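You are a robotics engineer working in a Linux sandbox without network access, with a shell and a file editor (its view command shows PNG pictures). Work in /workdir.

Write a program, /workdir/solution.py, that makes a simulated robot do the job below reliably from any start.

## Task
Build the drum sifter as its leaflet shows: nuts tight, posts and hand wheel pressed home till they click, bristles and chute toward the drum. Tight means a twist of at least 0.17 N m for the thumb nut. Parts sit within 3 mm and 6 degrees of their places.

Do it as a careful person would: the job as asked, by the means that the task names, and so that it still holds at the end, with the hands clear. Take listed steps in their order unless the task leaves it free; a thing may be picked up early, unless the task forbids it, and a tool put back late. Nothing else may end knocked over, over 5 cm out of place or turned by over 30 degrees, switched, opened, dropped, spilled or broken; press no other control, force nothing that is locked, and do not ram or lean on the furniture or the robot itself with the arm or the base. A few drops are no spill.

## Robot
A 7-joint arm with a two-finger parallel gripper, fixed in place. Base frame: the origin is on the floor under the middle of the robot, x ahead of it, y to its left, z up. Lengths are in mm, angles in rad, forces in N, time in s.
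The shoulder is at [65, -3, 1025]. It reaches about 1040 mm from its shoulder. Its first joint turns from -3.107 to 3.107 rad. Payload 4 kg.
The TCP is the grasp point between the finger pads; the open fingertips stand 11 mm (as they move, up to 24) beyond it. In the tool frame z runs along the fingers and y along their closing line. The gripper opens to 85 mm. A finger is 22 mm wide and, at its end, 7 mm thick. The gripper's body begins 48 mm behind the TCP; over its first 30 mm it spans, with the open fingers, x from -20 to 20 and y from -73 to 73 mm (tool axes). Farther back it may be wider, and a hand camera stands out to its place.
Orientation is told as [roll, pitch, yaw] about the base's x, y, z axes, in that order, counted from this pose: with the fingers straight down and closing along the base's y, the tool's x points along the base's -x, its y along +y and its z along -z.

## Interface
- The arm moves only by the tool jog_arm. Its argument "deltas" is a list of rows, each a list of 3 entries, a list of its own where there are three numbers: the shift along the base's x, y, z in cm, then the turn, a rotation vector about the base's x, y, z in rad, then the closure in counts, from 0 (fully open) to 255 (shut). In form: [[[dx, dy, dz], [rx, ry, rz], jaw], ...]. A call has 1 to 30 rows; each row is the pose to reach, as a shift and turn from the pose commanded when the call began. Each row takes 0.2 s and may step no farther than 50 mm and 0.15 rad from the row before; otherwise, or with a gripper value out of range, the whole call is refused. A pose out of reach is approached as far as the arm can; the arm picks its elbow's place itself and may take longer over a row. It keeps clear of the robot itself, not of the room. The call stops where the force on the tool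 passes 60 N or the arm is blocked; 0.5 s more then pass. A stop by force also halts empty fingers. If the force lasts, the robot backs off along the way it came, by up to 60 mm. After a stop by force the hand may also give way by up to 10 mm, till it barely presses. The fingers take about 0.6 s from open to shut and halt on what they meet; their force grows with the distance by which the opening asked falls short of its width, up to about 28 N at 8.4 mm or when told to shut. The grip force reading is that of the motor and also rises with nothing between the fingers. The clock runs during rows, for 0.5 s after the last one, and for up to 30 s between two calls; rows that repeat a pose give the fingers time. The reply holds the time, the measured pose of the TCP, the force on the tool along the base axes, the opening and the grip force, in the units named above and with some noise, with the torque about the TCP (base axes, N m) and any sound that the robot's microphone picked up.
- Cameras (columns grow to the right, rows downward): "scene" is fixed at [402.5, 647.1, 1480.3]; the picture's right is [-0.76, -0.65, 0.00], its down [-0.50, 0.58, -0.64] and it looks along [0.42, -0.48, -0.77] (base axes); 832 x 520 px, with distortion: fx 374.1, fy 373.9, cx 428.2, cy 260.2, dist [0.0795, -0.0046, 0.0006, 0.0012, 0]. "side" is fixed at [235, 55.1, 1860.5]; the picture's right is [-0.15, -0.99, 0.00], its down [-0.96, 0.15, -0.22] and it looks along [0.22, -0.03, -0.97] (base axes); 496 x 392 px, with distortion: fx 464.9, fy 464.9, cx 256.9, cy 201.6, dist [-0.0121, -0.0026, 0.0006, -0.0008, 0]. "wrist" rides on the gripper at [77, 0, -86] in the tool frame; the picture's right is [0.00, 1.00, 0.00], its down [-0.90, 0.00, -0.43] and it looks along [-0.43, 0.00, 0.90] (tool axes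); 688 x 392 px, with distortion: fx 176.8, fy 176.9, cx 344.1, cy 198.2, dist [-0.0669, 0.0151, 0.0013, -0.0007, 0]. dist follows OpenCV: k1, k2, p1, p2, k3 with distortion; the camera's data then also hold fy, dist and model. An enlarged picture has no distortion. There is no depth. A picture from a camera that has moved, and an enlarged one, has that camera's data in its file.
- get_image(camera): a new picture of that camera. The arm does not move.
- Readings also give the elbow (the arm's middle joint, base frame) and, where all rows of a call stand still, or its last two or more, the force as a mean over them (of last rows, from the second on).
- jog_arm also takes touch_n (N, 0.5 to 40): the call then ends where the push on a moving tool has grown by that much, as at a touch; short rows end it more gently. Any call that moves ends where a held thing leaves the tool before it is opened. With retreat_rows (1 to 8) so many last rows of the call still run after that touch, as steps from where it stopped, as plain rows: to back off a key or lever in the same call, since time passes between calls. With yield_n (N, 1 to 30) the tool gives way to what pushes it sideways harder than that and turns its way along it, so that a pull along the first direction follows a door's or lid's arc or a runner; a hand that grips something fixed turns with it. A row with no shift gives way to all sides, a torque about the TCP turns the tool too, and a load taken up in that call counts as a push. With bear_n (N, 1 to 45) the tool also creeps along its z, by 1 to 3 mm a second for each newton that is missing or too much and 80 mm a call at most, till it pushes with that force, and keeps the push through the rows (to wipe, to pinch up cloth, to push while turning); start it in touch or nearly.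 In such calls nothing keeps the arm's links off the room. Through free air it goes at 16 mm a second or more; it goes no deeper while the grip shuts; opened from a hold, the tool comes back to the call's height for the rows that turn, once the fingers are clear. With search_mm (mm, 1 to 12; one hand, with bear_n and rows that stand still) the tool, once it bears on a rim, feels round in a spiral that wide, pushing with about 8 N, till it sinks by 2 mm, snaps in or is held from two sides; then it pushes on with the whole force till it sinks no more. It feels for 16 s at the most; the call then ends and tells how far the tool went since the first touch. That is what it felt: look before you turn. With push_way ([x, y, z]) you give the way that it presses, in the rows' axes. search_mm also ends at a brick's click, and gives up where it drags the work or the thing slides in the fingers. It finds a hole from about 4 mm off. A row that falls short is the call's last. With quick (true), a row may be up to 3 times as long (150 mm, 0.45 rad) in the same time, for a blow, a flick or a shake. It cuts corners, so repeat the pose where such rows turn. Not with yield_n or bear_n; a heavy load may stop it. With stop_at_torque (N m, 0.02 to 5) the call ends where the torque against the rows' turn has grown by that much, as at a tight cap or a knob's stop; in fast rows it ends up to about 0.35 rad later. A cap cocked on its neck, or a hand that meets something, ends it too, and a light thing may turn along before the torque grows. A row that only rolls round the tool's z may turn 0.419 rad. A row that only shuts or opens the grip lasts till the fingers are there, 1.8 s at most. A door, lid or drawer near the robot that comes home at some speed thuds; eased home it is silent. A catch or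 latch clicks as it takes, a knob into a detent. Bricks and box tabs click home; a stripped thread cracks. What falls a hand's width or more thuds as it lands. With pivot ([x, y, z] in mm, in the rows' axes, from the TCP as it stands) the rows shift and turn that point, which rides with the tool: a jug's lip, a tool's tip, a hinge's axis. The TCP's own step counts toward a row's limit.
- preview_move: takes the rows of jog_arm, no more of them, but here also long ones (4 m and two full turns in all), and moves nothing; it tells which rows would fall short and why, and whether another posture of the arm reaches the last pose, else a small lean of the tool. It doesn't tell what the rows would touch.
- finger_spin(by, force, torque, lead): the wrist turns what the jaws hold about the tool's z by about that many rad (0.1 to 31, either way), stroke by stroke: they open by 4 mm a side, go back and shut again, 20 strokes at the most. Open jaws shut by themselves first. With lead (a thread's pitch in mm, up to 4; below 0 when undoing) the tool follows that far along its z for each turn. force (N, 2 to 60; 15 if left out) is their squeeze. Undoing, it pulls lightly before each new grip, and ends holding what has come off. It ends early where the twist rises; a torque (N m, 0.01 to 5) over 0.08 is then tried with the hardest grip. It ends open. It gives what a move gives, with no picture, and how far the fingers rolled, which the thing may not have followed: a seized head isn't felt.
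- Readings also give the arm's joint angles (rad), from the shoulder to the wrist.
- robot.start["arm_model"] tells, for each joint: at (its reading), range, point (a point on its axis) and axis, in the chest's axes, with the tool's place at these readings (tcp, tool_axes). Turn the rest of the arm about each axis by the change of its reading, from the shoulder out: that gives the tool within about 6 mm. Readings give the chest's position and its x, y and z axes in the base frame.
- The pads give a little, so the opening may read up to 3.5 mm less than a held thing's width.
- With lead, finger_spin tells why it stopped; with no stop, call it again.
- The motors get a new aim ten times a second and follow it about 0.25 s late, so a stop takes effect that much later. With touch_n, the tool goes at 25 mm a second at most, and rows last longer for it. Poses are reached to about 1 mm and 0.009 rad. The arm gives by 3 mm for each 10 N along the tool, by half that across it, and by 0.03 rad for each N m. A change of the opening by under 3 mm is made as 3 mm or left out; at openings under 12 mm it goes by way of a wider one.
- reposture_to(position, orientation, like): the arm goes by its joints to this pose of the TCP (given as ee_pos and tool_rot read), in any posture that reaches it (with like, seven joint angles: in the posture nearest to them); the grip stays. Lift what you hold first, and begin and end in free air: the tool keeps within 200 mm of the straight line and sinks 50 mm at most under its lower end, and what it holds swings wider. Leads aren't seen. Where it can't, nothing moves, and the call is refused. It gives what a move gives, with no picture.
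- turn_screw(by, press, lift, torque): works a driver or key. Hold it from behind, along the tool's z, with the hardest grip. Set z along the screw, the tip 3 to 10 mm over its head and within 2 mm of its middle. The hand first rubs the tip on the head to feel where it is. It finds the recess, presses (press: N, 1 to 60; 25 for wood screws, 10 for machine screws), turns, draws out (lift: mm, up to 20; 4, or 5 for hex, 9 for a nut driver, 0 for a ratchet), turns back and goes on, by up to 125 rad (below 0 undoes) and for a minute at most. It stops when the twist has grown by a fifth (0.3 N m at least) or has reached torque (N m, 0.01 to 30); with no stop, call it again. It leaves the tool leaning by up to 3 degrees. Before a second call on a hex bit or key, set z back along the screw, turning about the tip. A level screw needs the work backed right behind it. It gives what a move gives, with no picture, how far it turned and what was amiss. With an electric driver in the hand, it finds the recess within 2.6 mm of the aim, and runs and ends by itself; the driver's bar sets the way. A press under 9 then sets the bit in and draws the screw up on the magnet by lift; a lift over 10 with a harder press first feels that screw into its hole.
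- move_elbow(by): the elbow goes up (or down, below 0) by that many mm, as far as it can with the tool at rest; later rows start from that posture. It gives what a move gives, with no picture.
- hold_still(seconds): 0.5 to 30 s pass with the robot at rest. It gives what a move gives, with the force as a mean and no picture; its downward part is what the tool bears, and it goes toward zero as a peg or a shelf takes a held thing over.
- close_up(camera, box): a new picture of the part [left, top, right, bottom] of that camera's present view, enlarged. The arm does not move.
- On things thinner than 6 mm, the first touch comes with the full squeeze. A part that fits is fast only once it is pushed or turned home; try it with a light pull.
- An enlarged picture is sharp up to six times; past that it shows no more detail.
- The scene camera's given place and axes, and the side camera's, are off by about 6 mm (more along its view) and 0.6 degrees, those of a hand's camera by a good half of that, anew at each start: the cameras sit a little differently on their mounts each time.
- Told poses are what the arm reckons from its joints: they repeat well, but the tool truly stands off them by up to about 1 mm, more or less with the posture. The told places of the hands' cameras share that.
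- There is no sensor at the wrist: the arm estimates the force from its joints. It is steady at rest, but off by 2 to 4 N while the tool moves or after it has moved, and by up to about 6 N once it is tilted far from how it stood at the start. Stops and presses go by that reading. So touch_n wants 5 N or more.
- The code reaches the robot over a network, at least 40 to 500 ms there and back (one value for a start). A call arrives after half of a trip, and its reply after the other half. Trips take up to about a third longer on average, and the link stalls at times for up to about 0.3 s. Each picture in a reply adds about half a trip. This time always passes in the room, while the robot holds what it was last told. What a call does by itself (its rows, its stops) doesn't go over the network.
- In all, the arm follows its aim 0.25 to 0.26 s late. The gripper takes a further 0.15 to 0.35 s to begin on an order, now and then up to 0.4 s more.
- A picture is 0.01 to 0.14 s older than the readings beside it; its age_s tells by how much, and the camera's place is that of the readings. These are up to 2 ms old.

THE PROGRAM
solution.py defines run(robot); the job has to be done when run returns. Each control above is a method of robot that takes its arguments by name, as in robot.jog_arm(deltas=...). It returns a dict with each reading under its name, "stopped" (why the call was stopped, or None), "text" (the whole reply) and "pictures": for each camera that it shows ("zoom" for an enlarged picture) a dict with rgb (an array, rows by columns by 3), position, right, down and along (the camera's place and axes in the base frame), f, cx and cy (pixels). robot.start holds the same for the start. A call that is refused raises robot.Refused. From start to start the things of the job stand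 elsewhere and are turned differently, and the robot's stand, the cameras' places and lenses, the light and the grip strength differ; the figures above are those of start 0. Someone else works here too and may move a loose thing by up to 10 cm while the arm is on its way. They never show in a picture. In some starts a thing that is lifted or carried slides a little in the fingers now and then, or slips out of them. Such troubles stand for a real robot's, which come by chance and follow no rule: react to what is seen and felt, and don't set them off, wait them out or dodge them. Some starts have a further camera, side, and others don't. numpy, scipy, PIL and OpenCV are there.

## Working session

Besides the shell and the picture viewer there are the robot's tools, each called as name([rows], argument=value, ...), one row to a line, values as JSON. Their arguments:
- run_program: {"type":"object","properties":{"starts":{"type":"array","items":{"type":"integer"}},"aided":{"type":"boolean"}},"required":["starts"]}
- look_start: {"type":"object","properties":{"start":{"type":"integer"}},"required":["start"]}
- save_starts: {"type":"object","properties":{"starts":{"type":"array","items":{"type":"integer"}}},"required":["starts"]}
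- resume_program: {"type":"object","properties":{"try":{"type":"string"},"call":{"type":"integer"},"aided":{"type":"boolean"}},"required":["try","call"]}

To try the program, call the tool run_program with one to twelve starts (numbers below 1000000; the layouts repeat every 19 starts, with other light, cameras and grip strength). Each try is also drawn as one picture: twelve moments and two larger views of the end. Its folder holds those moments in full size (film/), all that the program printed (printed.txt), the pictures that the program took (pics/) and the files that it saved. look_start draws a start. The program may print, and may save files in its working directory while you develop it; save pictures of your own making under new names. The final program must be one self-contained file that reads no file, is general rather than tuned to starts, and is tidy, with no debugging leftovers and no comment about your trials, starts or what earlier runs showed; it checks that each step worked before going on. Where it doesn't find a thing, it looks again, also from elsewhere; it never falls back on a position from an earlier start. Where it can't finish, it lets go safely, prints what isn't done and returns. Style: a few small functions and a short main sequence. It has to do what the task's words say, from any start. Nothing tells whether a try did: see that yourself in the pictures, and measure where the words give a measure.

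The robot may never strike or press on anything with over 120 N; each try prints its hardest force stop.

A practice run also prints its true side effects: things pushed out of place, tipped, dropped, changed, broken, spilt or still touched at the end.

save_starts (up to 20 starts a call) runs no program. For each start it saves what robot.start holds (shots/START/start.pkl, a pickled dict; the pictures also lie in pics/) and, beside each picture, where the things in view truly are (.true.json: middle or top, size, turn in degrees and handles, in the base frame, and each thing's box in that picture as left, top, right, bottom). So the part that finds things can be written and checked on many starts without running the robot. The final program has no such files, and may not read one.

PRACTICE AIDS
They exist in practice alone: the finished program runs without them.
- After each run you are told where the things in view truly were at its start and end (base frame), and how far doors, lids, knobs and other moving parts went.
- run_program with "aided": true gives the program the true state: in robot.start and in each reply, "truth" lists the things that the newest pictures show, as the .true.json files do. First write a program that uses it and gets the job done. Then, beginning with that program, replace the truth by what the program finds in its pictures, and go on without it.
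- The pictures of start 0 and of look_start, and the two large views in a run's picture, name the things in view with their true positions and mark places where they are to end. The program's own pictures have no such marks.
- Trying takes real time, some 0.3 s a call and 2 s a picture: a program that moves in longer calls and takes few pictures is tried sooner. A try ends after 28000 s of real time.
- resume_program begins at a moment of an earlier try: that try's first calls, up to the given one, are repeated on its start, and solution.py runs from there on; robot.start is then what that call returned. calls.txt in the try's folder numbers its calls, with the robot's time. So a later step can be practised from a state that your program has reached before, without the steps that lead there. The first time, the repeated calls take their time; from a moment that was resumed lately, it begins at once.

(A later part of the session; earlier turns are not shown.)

View /workdir/pics/a.png

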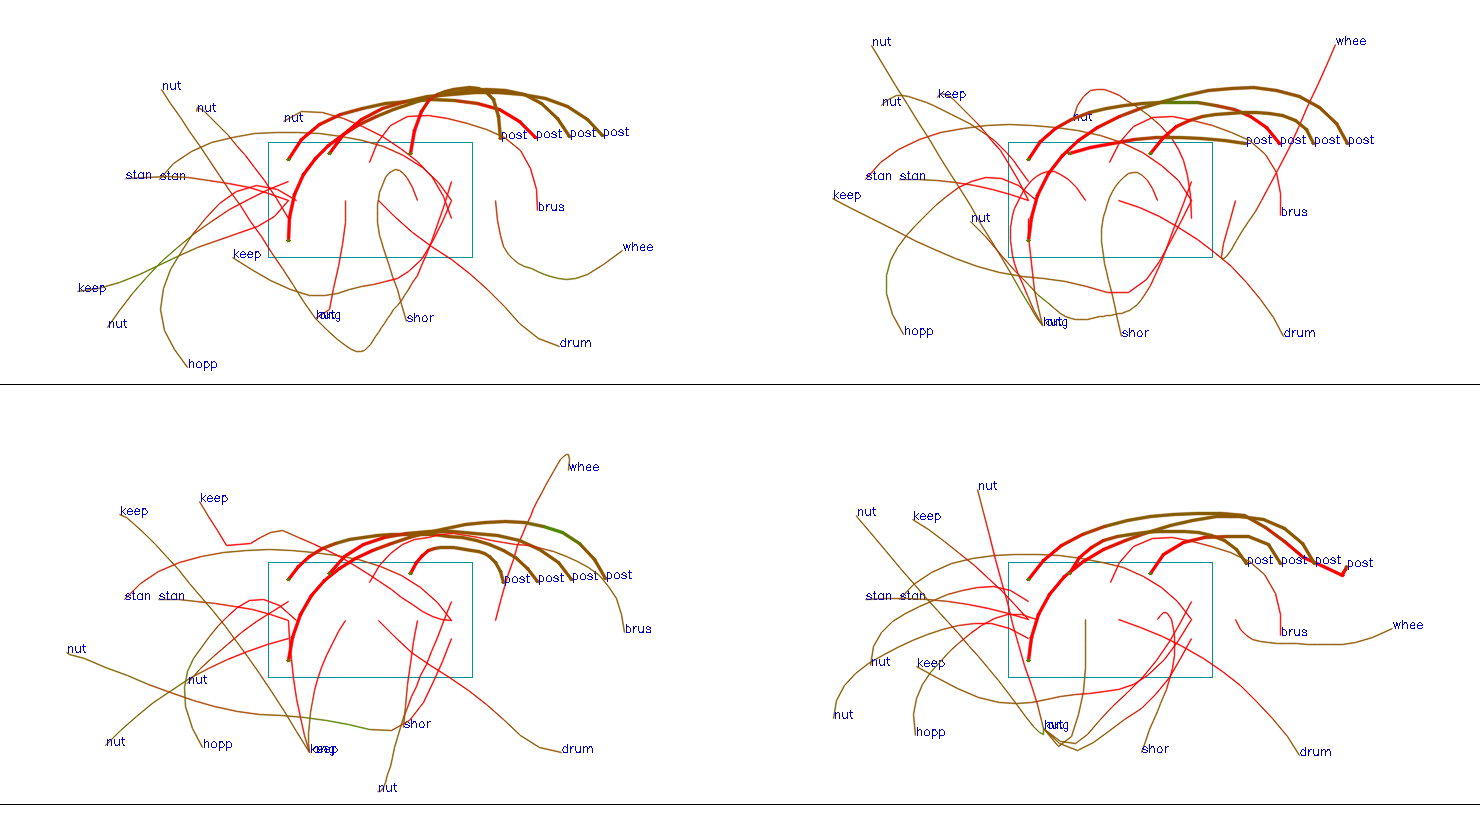

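```bash
cd /workdir; ls; wc -l src/*.py; cat build.sh; cat dev/debug.py
```

```text
build.sh
dev
lg.sh
pics
runs
shots
sm.sh
solution.py
src
start0
sv
tt.py
   72 src/10_head.py
  147 src/20_shapes.py
  179 src/30_view.py
  172 src/40_find.py
  144 src/50_arm.py
  271 src/60_bench.py
  124 src/70_plan.py
  266 src/80_job.py
 1375 total
#!/bin/bash
# usage: build.sh [extra python appended] ; build.sh final
cd /workdir
if [ "$1" = final ]; then cat src/*.py | grep -v '# dev$' > solution.py; else cat src/*.py dev/debug.py > solution.py; echo "$1" >> solution.py; fi
python3 -c "import time;t=time.time();import solution;print('ok',round(time.time()-t,1),'s',len(open('solution.py').readlines()),'lines')"


# ---- development aids
import pickle, time, traceback, re, resource
LIMIT = 99
_L = dict(n=0, t=0, lines=[], t0=time.time(), ims=[], quiet=False)
def _f(a):
    if isinstance(a, np.ndarray) and a.shape == (4, 4):
        return '<%.1f %.1f %.1f | %.3f %.3f %.3f>' % (*a[:3, 3], *rotvec(a))
    if isinstance(a, (float, np.floating)): return '%.3g' % a
    if isinstance(a, np.ndarray): return str(a.round(1).tolist())
    return str(a)
def log(*a):
    with open('log.txt', 'a') as f: f.write('%5.0f ' % _L['t'] + ' '.join(map(_f, a)) + '\n')
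def note_time(): log('real', round(time.time() - _L['t0']), 'cpu', round(time.process_time()), 'MB', resource.getrusage(0).ru_maxrss // 1024)
def log_reply(r):
    _L['t'] = r['time_s']; _L['n'] += 1
    ex = [l for l in r['text'].split('\n') if l and not l.startswith(('time_s', 'ee_pos', 'tool_rot', 'force:', 'moment:', 'gripper_width', 'grip_force', 'joint', 'elbow', 'chest', 'mean force'))]
    who = [f.name for f in traceback.extract_stack()[-7:-2] if f.name not in ('follow', 'run', 'install', 'slide')][-2:]
    log('  .', '/'.join(who), r['ee_pos'], 'F', r['force'], 'w', r['gripper_width'], 'q', np.array(r['joint angles'])[[2, 4, 5, 6]], ' '.join(ex).replace('; the commanded pose is now the measured one', '').replace(": the force on the tool changed by as much as was asked; the commanded pose now lies on the row's line, as far along as the tool got", ' TOUCH').replace('the tool went since the first touch', 'went')[:230] if _L['n'] > 1 else '')
def _draw(v, pairs, tag):
    im = np.ascontiguousarray(v.rgb[:, :, ::-1])
    for (sh, T), col in zip(pairs, [(0, 255, 0), (0, 0, 255), (255, 0, 255)]):
        if T is None: continue
        for u in outline(sh, v, inv(v.camera) @ T)[1]: cv2.circle(im, tuple(np.round(u * 16).astype(int)), 9, col, -1, cv2.LINE_AA, 4)
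    k = len(_L['ims']); _L['ims'].append(k)
    cv2.putText(im, f'{k} {tag}', (3, 18), 0, .65, (0, 0, 0), 4); cv2.putText(im, f'{k} {tag}', (3, 18), 0, .65, (255, 255, 255), 1)
    cv2.imwrite('d%03d.jpg' % k, im, [cv2.IMWRITE_JPEG_QUALITY, 88])
    return k
def _name(t): return t.kind.name if hasattr(t, 'kind') else 'base'
def _slim(v): return dict(rgb=v.rgb, f=v.f, middle=v.middle, told=v.told, camera=v.camera, screens=v.screens.astype('f4'), fingers=v.fingers)
def log_found(thing, found, views, reach):
    best = max(found[::-1], key=lambda f: f[1]); ks = []
    if reach:
        ks = [_draw(v, [(thing.shape, best[0])], '%s %s %.2f' % (_name(thing), _f(reach), best[1])) for v in views]
        pickle.dump(dict(name=_name(thing), was=thing.pose, found=found, views=[_slim(v) for v in views]), open('v%03d.pkl' % ks[0], 'wb'))
    d = '' if thing.pose is None or best[0] is None else middles(thing.shape, best[0]) - thing.middle
    log('found', _name(thing), reach, [round(float(f[1]), 2) for f in found], best[0], 'moved', d, 'pics', ks)
def log_hold(shape, T, view, pads, found):
    b = int(np.argmax([f[1] for f in found])); name = [k.name for k in KIT if k.shape is shape][0]
    k = _draw(view, [(shape, found[b][0])], 'hold %s %.2f' % (name, found[b][1]))
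    pickle.dump(dict(name=name, was=T, found=found, pads=pads, views=[_slim(view)]), open('v%03d.pkl' % k, 'wb'))
    log('hold', b, '%.2f/%.2f' % (found[0][1], max(f[1] for f in found[1:])), inv(pads) @ found[b][0] @ inv(T) @ pads, 'pic', k)
_STARTS = [[270.4, 372.0, 990.1], [133.3, 439.5, 1017.4], [276.7, 386.4, 1008.4], [435.9, 175.4, 995.2], [267.8, 359.8, 1058.6], [483.6, 249.0, 1055.0], [162.5, 429.8, 1057.1], [234.8, 378.4, 1085.1], [459.3, 26.4, 1032.0], [469.8, 43.4, 1089.0], [473.1, -41.2, 1035.8], [520.1, 55.9, 988.2], [278.5, 415.4, 1044.2], [510.9, 23.4, 1032.8], [535.3, 55.6, 1020.3], [273.3, 355.6, 1029.1], [75.0, 453.7, 992.0], [366.1, 371.0, 1008.5], [122.5, 443.1, 1071.8]]
ONLY = {}
def skipped(bench, part):
    k = int(norm(np.array(_STARTS) - bench.arm.robot.start['ee_pos'], axis=1).argmin())
    return k in ONLY and part.kind.name.split()[-1] not in ONLY[k]
def log_plan(part, cost, grip, pose, goal, skew):
    a, b = pose @ grip.tool, goal @ grip.tool
    log('plan', cost, 'skew', skew, 'w', grip.width, 'gc', grip.cost, 'lean', np.degrees(np.arccos(-np.clip([a[2, 2], b[2, 2]], -1, 1))), 'q', posture(np.array([a, b]))[:, 2:])
def keep(name, views): pickle.dump([_slim(v) for v in views], open(name + '.pkl', 'wb'))
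def keep_survey(bench, pictures):
    pickle.dump(dict(pictures=pictures, mount=bench.mount, wood=bench.wood, base=bench.base.pose, leaflet=bench.leaflet.pose, clutter=bench.clutter.astype('u1'), camera=bench.arm.camera,
                     parts=[(p.kind.name, p.pose) for p in bench.parts]), open('survey.pkl', 'wb'))
TRUTH = False
def finish_log(bench):
    for k in range(4 * TRUTH): log_truth(bench.arm.robot); bench.arm.note(bench.arm.robot.hold_still(seconds=30))
    note_time(); print('robot s', round(_L['t']), 'real', round(time.time() - _L['t0']))
def log_truth(robot, names=('brush', 'hopper')):
    r = robot.get_image(camera='wrist')
    log('truth', [(t['name'].split()[-1], t['centre'], t['tilt']) for t in r.get('truth', []) if t['name'].split()[-1] in names])
```

```bash
cd /workdir; cat src/10_head.py src/50_arm.py src/60_bench.py
```

```text
"""Builds the drum sifter. Lengths are in mm, angles in rad, poses are 4 x 4 matrices."""
import re
from collections import namedtuple
from contextlib import suppress
from functools import cached_property, lru_cache

import cv2
import numpy as np
from numpy import pi
from numpy.linalg import inv, norm
from scipy.spatial import KDTree
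from scipy.spatial.transform import Rotation

RANDOM = np.random.default_rng(0)
UP = np.array([0, 0, 1.0])


# ---------------------------------------------------------------- poses

def nudge(step):
    """The pose, or stack of poses, made of a shift and a rotation vector."""
    step = np.asarray(step, float)
    T = np.zeros(step.shape[:-1] + (4, 4))
    T.reshape(-1, 4, 4)[:, :3, :3] = Rotation.from_rotvec(step[..., 3:].reshape(-1, 3)).as_matrix()
    T[..., :3, 3], T[..., 3, 3] = step[..., :3], 1
    return T


def shift(x=0, y=0, z=0):
    return nudge([x, y, z, 0, 0, 0])


def turn(x=0, y=0, z=0):
    return nudge([0, 0, 0, x, y, z])


def steps_about(axis, count):
    """A full circle of turns about x, y or z."""
    return nudge(np.outer(np.arange(count) * 2 * pi / count, np.eye(6)[3 + 'xyz'.index(axis)]))


def product(first, second):
    """Each pose of one stack followed by each of another."""
    return (np.reshape(first, (-1, 1, 4, 4)) @ np.reshape(second, (-1, 4, 4))).reshape(-1, 4, 4)


def rotvec(T):
    return Rotation.from_matrix(T[..., :3, :3]).as_rotvec()


def apply(T, points):
    return np.asarray(points) @ T[:3, :3].T + T[:3, 3]


def place_of(poses, point=(0, 0, 0)):
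    """Where a point of a frame, or of each in a stack, lies."""
    return poses[..., :3, :3] @ np.asarray(point, float) + poses[..., :3, 3]


def unit(v):
    return v / (norm(v, axis=-1, keepdims=True) + 1e-12)


def swing(a, b):
    """The shortest turn that takes direction a to direction b."""
    axis = np.cross(a, b)
    return turn(*unit(axis + [1e-9, 0, 0]) * np.arctan2(norm(axis), np.dot(a, b)))


def about(frame, motion):
    """A motion given in the axes of a frame, as seen from outside."""
    return frame @ motion @ inv(frame)


# ---------------------------------------------------------------- the arm and its hand

DOWN = turn(y=pi)
SHOULDER, UPPER_ARM, FOREARM, WRIST, REACH = np.array([60, 0, 1025]), 420.8, 314.4, 309.5, 729
OPEN = 85.3
BAN = 1000  # the cost of what can't be done


def fingertip(width):
    """How far the fingertips stand beyond the TCP."""
    return np.sqrt(57.15 ** 2 - (width / 2 - 4.9) ** 2) - 32.6


def hand_boxes(width):
    """Fingers, links, body and camera in the tool's axes, each by its lower and upper bounds in x, y and z."""
    h, t = width / 2, fingertip(width)
    finger = [(-11, 11, h, h + 7.5, t - 38, t), (-8, 8, h + 7.5, h + 13, t - 38, t - 6),
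              (-14, 14, h + 2, h + 32, t - 58, t - 41), (-17.5, 17.5, 12, max(62, h + 32), -92, t - 55)]
    return np.array(finger + [(x0, x1, -y1, -y0, z0, z1) for x0, x1, y0, y1, z0, z1 in finger] + [
        (-20, 20, -42, 42, -103, -49), (-40, 40, -40, 40, -220, -103), (-56, -36, -12, 12, -122, -84),
        (63, 100, -13, 13, -116, -84), (36, 70, -13, 13, -128, -103), (33, 78, -46, 46, -166, -146)])


@lru_cache(None)
def hand(width):
    """The hand's walls, and points all over them."""
    lofts = [block(*box) for box in hand_boxes(width)]
    walls = np.concatenate([quads_of(loft).reshape(-1, 4, 3) for loft in lofts])
    tips = scatter(lofts[:2] + lofts[4:6], 300)[0]
    return Hand(walls, np.concatenate([np.unique(walls.reshape(-1, 3), axis=0), tips, scatter(lofts, 900)[0]]))


Hand = namedtuple('Hand', 'walls cloud')
PADS = Shape('black', [apply(side @ shift(0, OPEN / 2, fingertip(OPEN)), block(-11, 11, 0, 7, -37.5, 0))
                       for side in steps_about('z', 2)])


def posture(poses):
    """For tool poses: the arm's heading, the forearm's pitch, the three wrist joints and the elbow's bend."""
    x, y, z = (place_of(poses, (0, 0, -WRIST)) - SHOULDER).T
    bend = np.arccos(np.clip((x * x + y * y + z * z - UPPER_ARM ** 2 - FOREARM ** 2) / (2 * UPPER_ARM * FOREARM), -1, 1))
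    pitch = np.arctan2(np.hypot(x, y), z) + np.arctan2(UPPER_ARM * np.sin(bend), FOREARM + UPPER_ARM * np.cos(bend))
    forearm = np.c_[np.arctan2(y, x), pitch]
    M = Rotation.from_euler('ZY', forearm).inv().as_matrix() @ poses[:, :3, :3]
    return np.c_[forearm, np.arctan2(M[:, 1, 2], M[:, 0, 2]), np.arccos(M[:, 2, 2].clip(-1, 1)),
                 np.arctan2(-M[:, 2, 1], M[:, 2, 0]), bend]


def strain(poses):
    """A cost that rises toward the joints' limits and the robot's mast, and is prohibitive beyond them."""
    joints = np.delete(posture(poses), 1, 1)
    excess = np.maximum([-1.5, -1.2, 0.55, -1.7, 0.55] - joints, joints - [1.5, 1.2, 1.75, 1.7, 2.25]) / [0.2, 0.7, 0.25, 0.9, 0.3]
    beyond = (joints < [-2.2, -2.6, 0.15, -2.6, 0.26]) | (joints > [2.2, 2.6, 2, 2.6, 2.52])
    return (2 * excess.clip(0) ** 2 + BAN * beyond).sum(1)


def within_reach(poses):
    """The same poses, drawn in toward the shoulder where the arm is too short for them."""
    poses = np.array(poses)
    arm = place_of(poses, (0, 0, -WRIST)) - SHOULDER
    excess = norm(arm[:, :2], axis=1) - np.sqrt((REACH ** 2 - arm[:, 2] ** 2).clip(0))
    poses[:, :2, 3] -= unit(arm[:, :2]) * excess.clip(0)[:, None]
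    return poses


def line(start, end, step):
    """Poses straight from start to end, so many mm apart at most."""
    way = np.r_[place_of(end) - place_of(start), rotvec(end @ inv(start))]
    count = int(max(norm(way[:3]) / step, norm(way[3:]) / 0.135)) + 1
    return about(shift(*place_of(start)), nudge(np.outer(np.arange(1, count + 1) / count, way))) @ start


def route(start, end, spin, bow=0):
    """Poses on an arc about the shoulder, bowed outward; the tool turns as by its joints, of which the last is at spin."""
    poses = np.array([start, end])
    x, y, z = (place_of(poses) - SHOULDER).T
    joints = posture(poses)[:, :5]
    joints[0, 4] = np.unwrap([-spin, joints[0, 4]])[1]
    joints, bearing, radius, z = (np.linspace(*ends, 400) for ends in (joints, np.arctan2(y, x), np.hypot(x, y), z))
    radius += bow * (1 - np.linspace(-1, 1, 400) ** 4)
    turns = Rotation.from_euler('ZY', joints[:, :2]) * Rotation.from_euler('ZYZ', joints[:, 2:] + [0, 0, pi])
    points = SHOULDER + np.c_[radius * np.cos(bearing), radius * np.sin(bearing), z]
    rows = np.maximum(norm(np.diff(points, axis=0), axis=1) / 35, (turns[1:] * turns[:-1].inv()).magnitude() / 0.12).cumsum()
    return nudge(np.c_[points, turns.as_rotvec()])[[*rows.searchsorted(np.linspace(0, rows[-1], int(rows[-1]) + 2))[:-1], -1]]


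class Arm:
    def __init__(self, robot):
        self.robot, self.closure, self.clicks = robot, 0, 0
        self.note(robot.start)
        self.lens = robot.start['pictures']['wrist']
        self.camera = inv(self.pose) @ camera_pose(self.lens)

    def note(self, reply):
        self.pose = nudge([*reply['ee_pos'], *Rotation.from_euler('xyz', reply['tool_rot']).as_rotvec()]) @ DOWN
        self.width, self.joints, self.stopped = reply['gripper_width'], reply['joint angles'], reply['stopped'] or ''
        self.clicks += bool(re.search('heard.*(snap|click)', reply['text']))
        log_reply(reply)  # dev

    def follow(self, poses, **options):
        """Goes through the poses; false where the arm was stopped or fell short."""
        self.note(self.robot.jog_arm(deltas=[[*self.way_to(T), self.closure] for T in poses[:30]], **options))
        cm, rad = norm(self.way_to(poses[:30][-1]), axis=1)
        return not self.stopped and cm < 1 and rad < 0.06 and (len(poses) <= 30 or self.follow(poses[29:], **options))

    def way_to(self, T):
        return ((place_of(T) - place_of(self.pose)) / 10).tolist(), rotvec(T @ inv(self.pose)).tolist()

    def raise_elbow(self):
        if abs(self.joints[2]) > 0.4:
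            self.note(self.robot.move_elbow(by=200))

    def straighten(self):
        """Brings the elbow back on top; where the arm is twisted too far for that, by way of a pose high up."""
        self.raise_elbow()
        if max(abs(self.joints[2]), abs(self.joints[4]) / 2) > 1.3:
            self.slide(shift(z=1120 - self.pose[2, 3]) @ self.pose, 45)
            rest = shift(*SHOULDER) @ turn(z=posture(self.pose[None])[0, 0].clip(-0.8, 0.8)) @ shift(420, 0, 95) @ turn(z=pi)
            heading, pitch, _, tilt, _, bend = posture(rest[None] @ DOWN)[0]
            with suppress(self.robot.Refused):
                self.note(self.robot.reposture_to(position=place_of(rest).tolist(), orientation=rotvec(rest).tolist(),
                                                  like=[heading, pitch - bend, 0, bend, 0, tilt, 0]))

    def slide(self, target, step=20, **options):
        return self.follow(line(self.pose, within_reach([target])[0], step), **options)

    def grip(self, width):
        self.closure = int(np.clip(255 * (1 - width / OPEN), 0, 255))
        self.follow([self.pose])

    def feel(self, way, force, spiral):
        """Presses on and feels round for the hole."""
        self.follow([self.pose] * 3, bear_n=force, search_mm=spiral, push_way=list(map(float, way)))

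    def picture(self, point, radius):
        """An enlarged picture of what lies within a radius of a point."""
        x, y, z = apply(inv(self.pose @ self.camera), point)
        lens, size = self.lens, np.array(self.lens['rgb'].shape[1::-1])
        half = size / 2 * np.clip(radius / max(z, 1) * lens['f'] / (size[1] / 2), 0.2, 0.6)
        middle = np.clip(np.array([x, y]) / max(z, 1) * lens['f'] + [lens['cx'], lens['cy']], half, size - half)
        box = np.r_[middle - half, middle + half].astype(int).tolist()
        return self.robot.close_up(camera='wrist', box=box)['pictures']['zoom']


# ---------------------------------------------------------------- what is on the table

class Relief:
    """The heights of things as seen from above, in cells of 1 mm, and the same with ever wider margins."""
    CORNER, SIZE = np.array([-300, -800]), (1800, 1500)

    def __init__(self, things, table, clutter):
        quads = np.concatenate([apply(T, shape.quads) for shape, T in things])
        quads = quads[np.argsort(quads[..., 2].max(1))]
        self.heights, self.clutter = np.full(self.SIZE, table, 'f4'), clutter + np.float32(table)
        for quad in quads:
            cv2.fillConvexPoly(self.heights, (quad[:, :2] - self.CORNER + 0.5).astype('i4'), max(quad[:, 2].max(), table))

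    @cached_property
    def wide(self):
        return cv2.dilate(np.maximum(self.heights, self.clutter), np.ones((37, 37)))

    @cached_property
    def margins(self):
        return [cv2.dilate(self.heights, cv2.getStructuringElement(cv2.MORPH_ELLIPSE, (n, n))) for n in (1, 3, 7, 13)]

    def depths(self, poses, points, maps):
        """For each map and pose: how far the deepest of the points lies under the heights."""
        if len(poses) > 500:
            return np.hstack([self.depths(half, points, maps) for half in np.array_split(poses, 2)])
        points = (poses[:, :3].astype('f4') @ np.c_[points, np.ones(len(points))].T.astype('f4')).transpose(0, 2, 1)
        cells = np.clip(points[..., :2] - self.CORNER + 0.5, 0, np.array(self.SIZE[::-1]) - 1).astype('i4')
        index = cells[..., 1] * self.SIZE[1] + cells[..., 0]
        return np.array([(heights.take(index) - points[..., 2]).max(1) for heights in maps])

    def crowding(self, poses, points):
        """A cost for coming near things, and a ban on running into them."""
        *depths, clutter = self.depths(poses, points, self.margins + [self.clutter])
        nearness = np.clip((np.array(depths) + [[0.5], [1.5], [2.5], [4]]) / 1.5, 0, 1)
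        return BAN * (depths[0] > 2) + [40, 15, 6, 2] @ nearness + clutter.clip(0, 120) / 4


def carve(views, table):
    """Heights of unknown things: of places where no view looks through to plain wood."""
    rows, columns = np.mgrid[2:Relief.SIZE[0]:4, 2:Relief.SIZE[1]:4]
    ground = np.dstack([columns + Relief.CORNER[0], rows + Relief.CORNER[1], np.full(rows.shape, table)])
    levels = np.arange(6, 70, 4)
    votes = np.zeros((len(levels), *rows.shape), 'f4')
    for view in views:
        busy = cv2.dilate((~view.mask('wood') | (norm(view.ridges, axis=2) > 0.3)).astype('f4'), np.ones((5, 5)))
        ballot = np.where(view.hue.any(2), 4 * busy - 3, 0).astype('f4')
        points, up = apply(inv(view.camera), ground).astype('f4'), view.camera[2, :3].astype('f4')
        for vote, level in zip(votes, levels):
            vote += sample(ballot, view.pixels(points + float(level) * up))
    heights = ((votes > 1.5) * levels[:, None, None]).max(0).astype('f4')
    return cv2.resize(heights, Relief.SIZE[::-1], interpolation=cv2.INTER_NEAREST)


class Thing:
    def __init__(self, shape):
        self.shape, self.pose, self.doubts, self.mounted = shape, None, [], False

    @property
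    def middle(self):
        return middles(self.shape, self.pose)


WALL = Shape('white', [block(-900, 900, 350, 400, 0, 700)])
GAZES = product(steps_about('z', 16), [turn(x=a) @ turn(y=b) @ DOWN for a in (-0.5, 0, 0.5) for b in np.arange(-2, 3) / 4])


class Bench:
    """Knows where things are, looks for them, and takes the arm between them."""

    def __init__(self, arm):
        self.arm, self.mount, self.table, self.wood = arm, np.eye(4), None, None
        self.base, self.leaflet, self.parts = Thing(BASE), Thing(LEAFLET), []
        self.clutter = np.full(Relief.SIZE, 170, 'f4')
        self.spot = None  # a clear place on the table: where the first part lay
        self.held, self.hold, self.move = None, None, None  # the part in the hand, its pose there and how it was taken

    @property
    def span(self):
        return self.move.grip.width if self.move else OPEN

    def things(self, *but):
        return [thing for thing in [self.base, self.leaflet, *self.parts] if thing.pose is not None and thing not in but]

    def relief(self, but=None):
        things = [(thing.shape, thing.pose) for thing in self.things(but, self.held)]
        return Relief(things + [(WALL, self.base.pose)], self.table, self.clutter)

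    def awkward(self, poses):
        """Strain, and a ban on taking the wrist near the wall and its rail."""
        return strain(poses) + BAN * (place_of(inv(self.base.pose) @ poses, (0, 0, -WRIST))[:, 1] > 175)

    def bulk(self):
        """Points on the hand and on what it holds, in the tool's axes."""
        load = [apply(self.hold, self.held.shape.cloud[::4])] if self.held else []
        return np.concatenate([hand(round(self.arm.width)).cloud, *load])

    def lift(self, path, relief):
        """The path raised clear of all things; with a load, no higher than that takes."""
        heights, rows = path[:, 2, 3], np.arange(len(path))
        needed = heights + relief.depths(path, self.bulk(), [relief.wide])[0] + (28 if self.held else 18)
        needed[[0, -1]] = np.maximum(needed, heights)[[0, -1]]
        ramps = needed - 28 * (abs(rows[:, None] - rows) - 1).clip(0)
        path[:, 2, 3] = np.maximum(heights.min() if self.held else heights, ramps.max(1))
        return within_reach(path)

    def risk(self, path):
        """Grows with length and strain; with a load, also with its height and its nearness to the table's edge."""
        costs = 40 + 10 * self.awkward(path)
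        if self.held:
            shape, poses = self.held.shape, inv(self.base.pose) @ path @ self.hold
            costs += lowest(shape, poses) ** 2 / 100 + 3 * (2 * shape.radius - 230 - middles(shape, poses)[:, 1]).clip(0)
        return costs.sum()

    def travel(self, target):
        """Goes over or round everything to the target, coming down on it from above; false where the arm was held up."""
        arm, relief = self.arm, self.relief()
        arm.straighten()
        path = min((self.lift(route(arm.pose, target, arm.joints[6], bow), relief) for bow in range(80, -281, -40)), key=self.risk)
        log_path(self, path)  # dev
        stops = [arm.pose, path[0], *path, path[-1], *within_reach([target, target])]
        return arm.follow(np.concatenate([line(a, b, 48) for a, b in zip(stops, stops[1:])]))

    def view(self, picture, subject, *fingers):
        """A view in which all known things but the subject hide what is behind them."""
        view = View(picture, self.mount, self.wood, *fingers)
        for thing in self.things(subject):
            if not (thing.mounted and subject.doubts and subject is self.base):
                view.screen(thing.shape, thing.pose)
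            if thing is self.leaflet or thing.shape.colour == subject.shape.colour:
                view.erase(thing.shape, thing.pose)
        return view

    def glance(self, subject, point, radius):
        if self.held:
            self.held.pose = self.arm.pose @ self.hold
        return self.view(self.arm.picture(point, radius), subject, apply(self.arm.pose, hand(round(self.arm.width)).walls))

    def circle(self, subject, count, distance, radius):
        """Views of a thing from several sides."""
        point, eye, relief = subject.middle, place_of(self.arm.camera), self.relief()
        rays = np.array([[-np.sin(a), 0, np.cos(a)] for a in (-0.1, 0.3)])
        poses = shift(*point) @ product(GAZES, [shift(*-eye - distance * k * ray) for ray in rays for k in (1, 1.3, 1.7)])
        poses = poses[self.awkward(poses) < BAN]
        sights = place_of(poses, eye) - point
        hiders = np.concatenate([apply(thing.pose, thing.shape.walls) for thing in self.things(subject, self.held)])
        blocked = [hidden(point - spot[None], hiders - spot)[0] for spot in point + sights]
        costs = (strain(poses) + 5 * norm(sights, axis=1) / distance + 12 * np.array(blocked) + 2 * poses[:, 2, 2]
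                 + 30 * (0.75 - unit(sights)[:, 2]).clip(0) + 100 * (relief.depths(poses, self.bulk(), [relief.wide])[0] > -20))
        views = []
        for _ in range(count):
            best = np.argmin(costs + 0.5 * abs(posture(poses) - posture(self.arm.pose[None])).sum(1))
            self.travel(poses[best])
            views.append(self.glance(subject, point, radius))
            costs += 10 * np.exp((unit(sights) @ unit(sights[best]) - 1) / 0.12)
        return views

    def sweep(self):
        """Pictures from two arcs high over the table."""
        arcs = [(a, 340, -0.3, pi / 2) for a in range(99, -56, -22)] + [(a, 560, 0, -pi / 2) for a in range(-55, 111, 11)]
        self.arm.slide(shift(z=1065 - self.arm.pose[2, 3]) @ self.arm.pose, 45)
        pictures = []
        for heading, reach, lean, side in arcs:
            pose = shift(*SHOULDER) @ turn(z=np.radians(heading)) @ shift(reach, 0, 40) @ turn(y=lean) @ turn(z=side) @ DOWN
            self.arm.straighten()
            self.arm.follow(route(self.arm.pose, pose, self.arm.joints[6])[1:])
            pictures.append(self.arm.robot.close_up(camera='wrist', box=[172, 14, 516, 210])['pictures']['zoom'])
        return pictures

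    def find_base(self, pictures):
        """Finds the base and the leaflet behind it, and learns from the base how the camera sits."""
        self.wood = wood_of(pictures)
        views = [View(picture, np.eye(4), self.wood) for picture in pictures]
        base, score = find(BASE, views, np.arange(690, 800, 10), lambda poses: poses[:, 2, 2] > 0)
        if score < 0.2:
            return False
        views = [view for view in views if view.bares(BASE, base[None])[0]]
        self.mount, self.base.pose = calibrate(base, views, [])
        self.table = self.base.pose[2, 3]
        self.leaflet.pose = find(LEAFLET, [self.view(picture, self.leaflet) for picture in pictures], [self.table + 3],
                                 lambda poses: (norm(place_of(poses) - place_of(base), axis=1) < 400)
                                 & (poses[:, :3, 1] @ base[:3, 1] > 0.95))[0]
        log('coarse', self.mount, self.base.pose)  # dev
        close = self.circle(self.base, 6, 230, 150)
        pads = View(self.arm.picture(place_of(self.arm.pose), 60), self.mount, self.wood)
        self.mount, self.base.pose = calibrate(self.base.pose, close + views[::3], [(PADS, pads, self.arm.pose)] * 3)
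        self.table = self.base.pose[2, 3]
        log('fine', self.mount, self.base.pose); keep('calib', close + views + [pads])  # dev
        for view in close:
            view.camera = view.told @ self.mount
        log('support', support(BASE, self.base.pose, close)); pads.camera = pads.told @ self.mount; log_found(Thing(PADS), [(self.arm.pose, support(PADS, self.arm.pose, [pads]))], [pads], 'pads')  # dev
        return support(BASE, self.base.pose, close) > 0.3

    def seek(self, thing, views, reach=None):
        """Looks for a thing within reach of where it was, or all over the table."""
        others = [other.middle for other in self.things(thing) if other.shape is thing.shape] + thing.doubts
        alike = KDTree(np.concatenate([[-UP]] + [apply(other.pose, other.shape.cloud) for other in self.things(thing)
                                                 if other.shape.colour == thing.shape.colour]))
        levels = self.table + np.array([0, 9] if thing.shape.tips else [0])
        if reach and thing.shape.tips:
            levels = [*levels, self.table + PLATE, lowest(thing.shape, thing.pose)]

        def allowed(poses):
            points = middles(thing.shape, poses)
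            near = norm(points - thing.middle, axis=1) < reach if reach else (
                abs(apply(inv(self.base.pose), points)[:, :2]) < [620, 340]).all(1)
            return np.all([near, alike.query(points)[0] > 7] + [norm(points - other, axis=1) > 16 for other in others], 0)
        found = [find(thing.shape, views, levels, allowed)]
        if reach:
            pose, score = settle(thing.shape, thing.pose, views)
            found.append((pose, 1.07 * score))
        log_found(thing, found, views, reach)  # dev
        pose, score = max(found, key=lambda f: f[1])
        if reach and lowest(thing.shape, pose) < self.table - 1:
            pose = shift(z=self.table - lowest(thing.shape, pose)) @ pose
            pose = refine(thing.shape, pose, views, [2, 2, 0, 0, 0, 1 / thing.shape.radius])
        return pose, score

    def find_parts(self, pictures, parts):
        """Finds the parts one after the other; what is left in the pictures is clutter."""
        views = [View(picture, self.mount, self.wood) for picture in pictures]
        views = [view for view in views if view.mask('wood').mean() > 0.15]
        for thing in self.things(*parts) + parts:
            if thing in parts:
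                thing.pose = self.seek(thing, views)[0]
            for view in views if thing.pose is not None else []:
                view.screen(thing.shape, thing.pose)
                view.erase(thing.shape, thing.pose)
        self.clutter = carve(views, self.table)

    def locate(self, thing):
        """Measures a thing from close by; where it isn't there, looks round from higher up, then everywhere."""
        radius = thing.shape.radius
        for scope in ('close', 'wide', 'close') + ('all', 'close') * 2 * (thing is not self.base):
            if scope == 'all':
                thing.doubts += [thing.middle] * (thing.pose is not None)
                self.find_parts(self.sweep(), [thing])
            elif scope == 'wide' and thing.pose is not None:
                pose, score = self.seek(thing, self.circle(thing, 3, 330, 220), 260)
                thing.pose = pose if score > 0.25 else thing.pose
            elif thing.pose is not None:
                pose, score = self.seek(thing, self.circle(thing, 2, max(190, 1.6 * radius), radius + 35), radius + 40)
                if score > 0.33:
                    moved, thing.pose = norm(middles(thing.shape, pose) - thing.middle), pose
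                    if moved < 25:
                        thing.doubts = []
                        return True
        return False

    def track_base(self, point):
        """Follows the base, and all that is on it; returns its pose as it looks from here, or None if it has left."""
        base, view = self.base, self.glance(self.base, point, 200)
        seen = refine(BASE, base.pose, [view], [2, 2, 0.8, 0.002, 0.002, 0.008], base.pose, (10, 6, 3, 2))
        log_found(base, [(seen, support(BASE, seen, [view], 1))], [view], 'track')  # dev
        if support(BASE, seen, [view], 1) > 0.3:
            self.move_base(seen)
            return seen
        mostly_hidden = len(outline(BASE, view, inv(view.camera) @ seen)[0]) < 180
        return base.pose if mostly_hidden else None

    def move_base(self, pose):
        self.base.pose = shift(*place_of(pose)[:2], self.table) @ turn(z=np.arctan2(pose[1, 0], pose[0, 0]))
        for part in self.parts:
            part.pose = self.base.pose @ part.place if part.mounted else part.pose

    def locate_base(self):
        self.base.doubts = [-UP]
        self.locate(self.base)
        self.base.doubts = []
        self.move_base(self.base.pose)
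```

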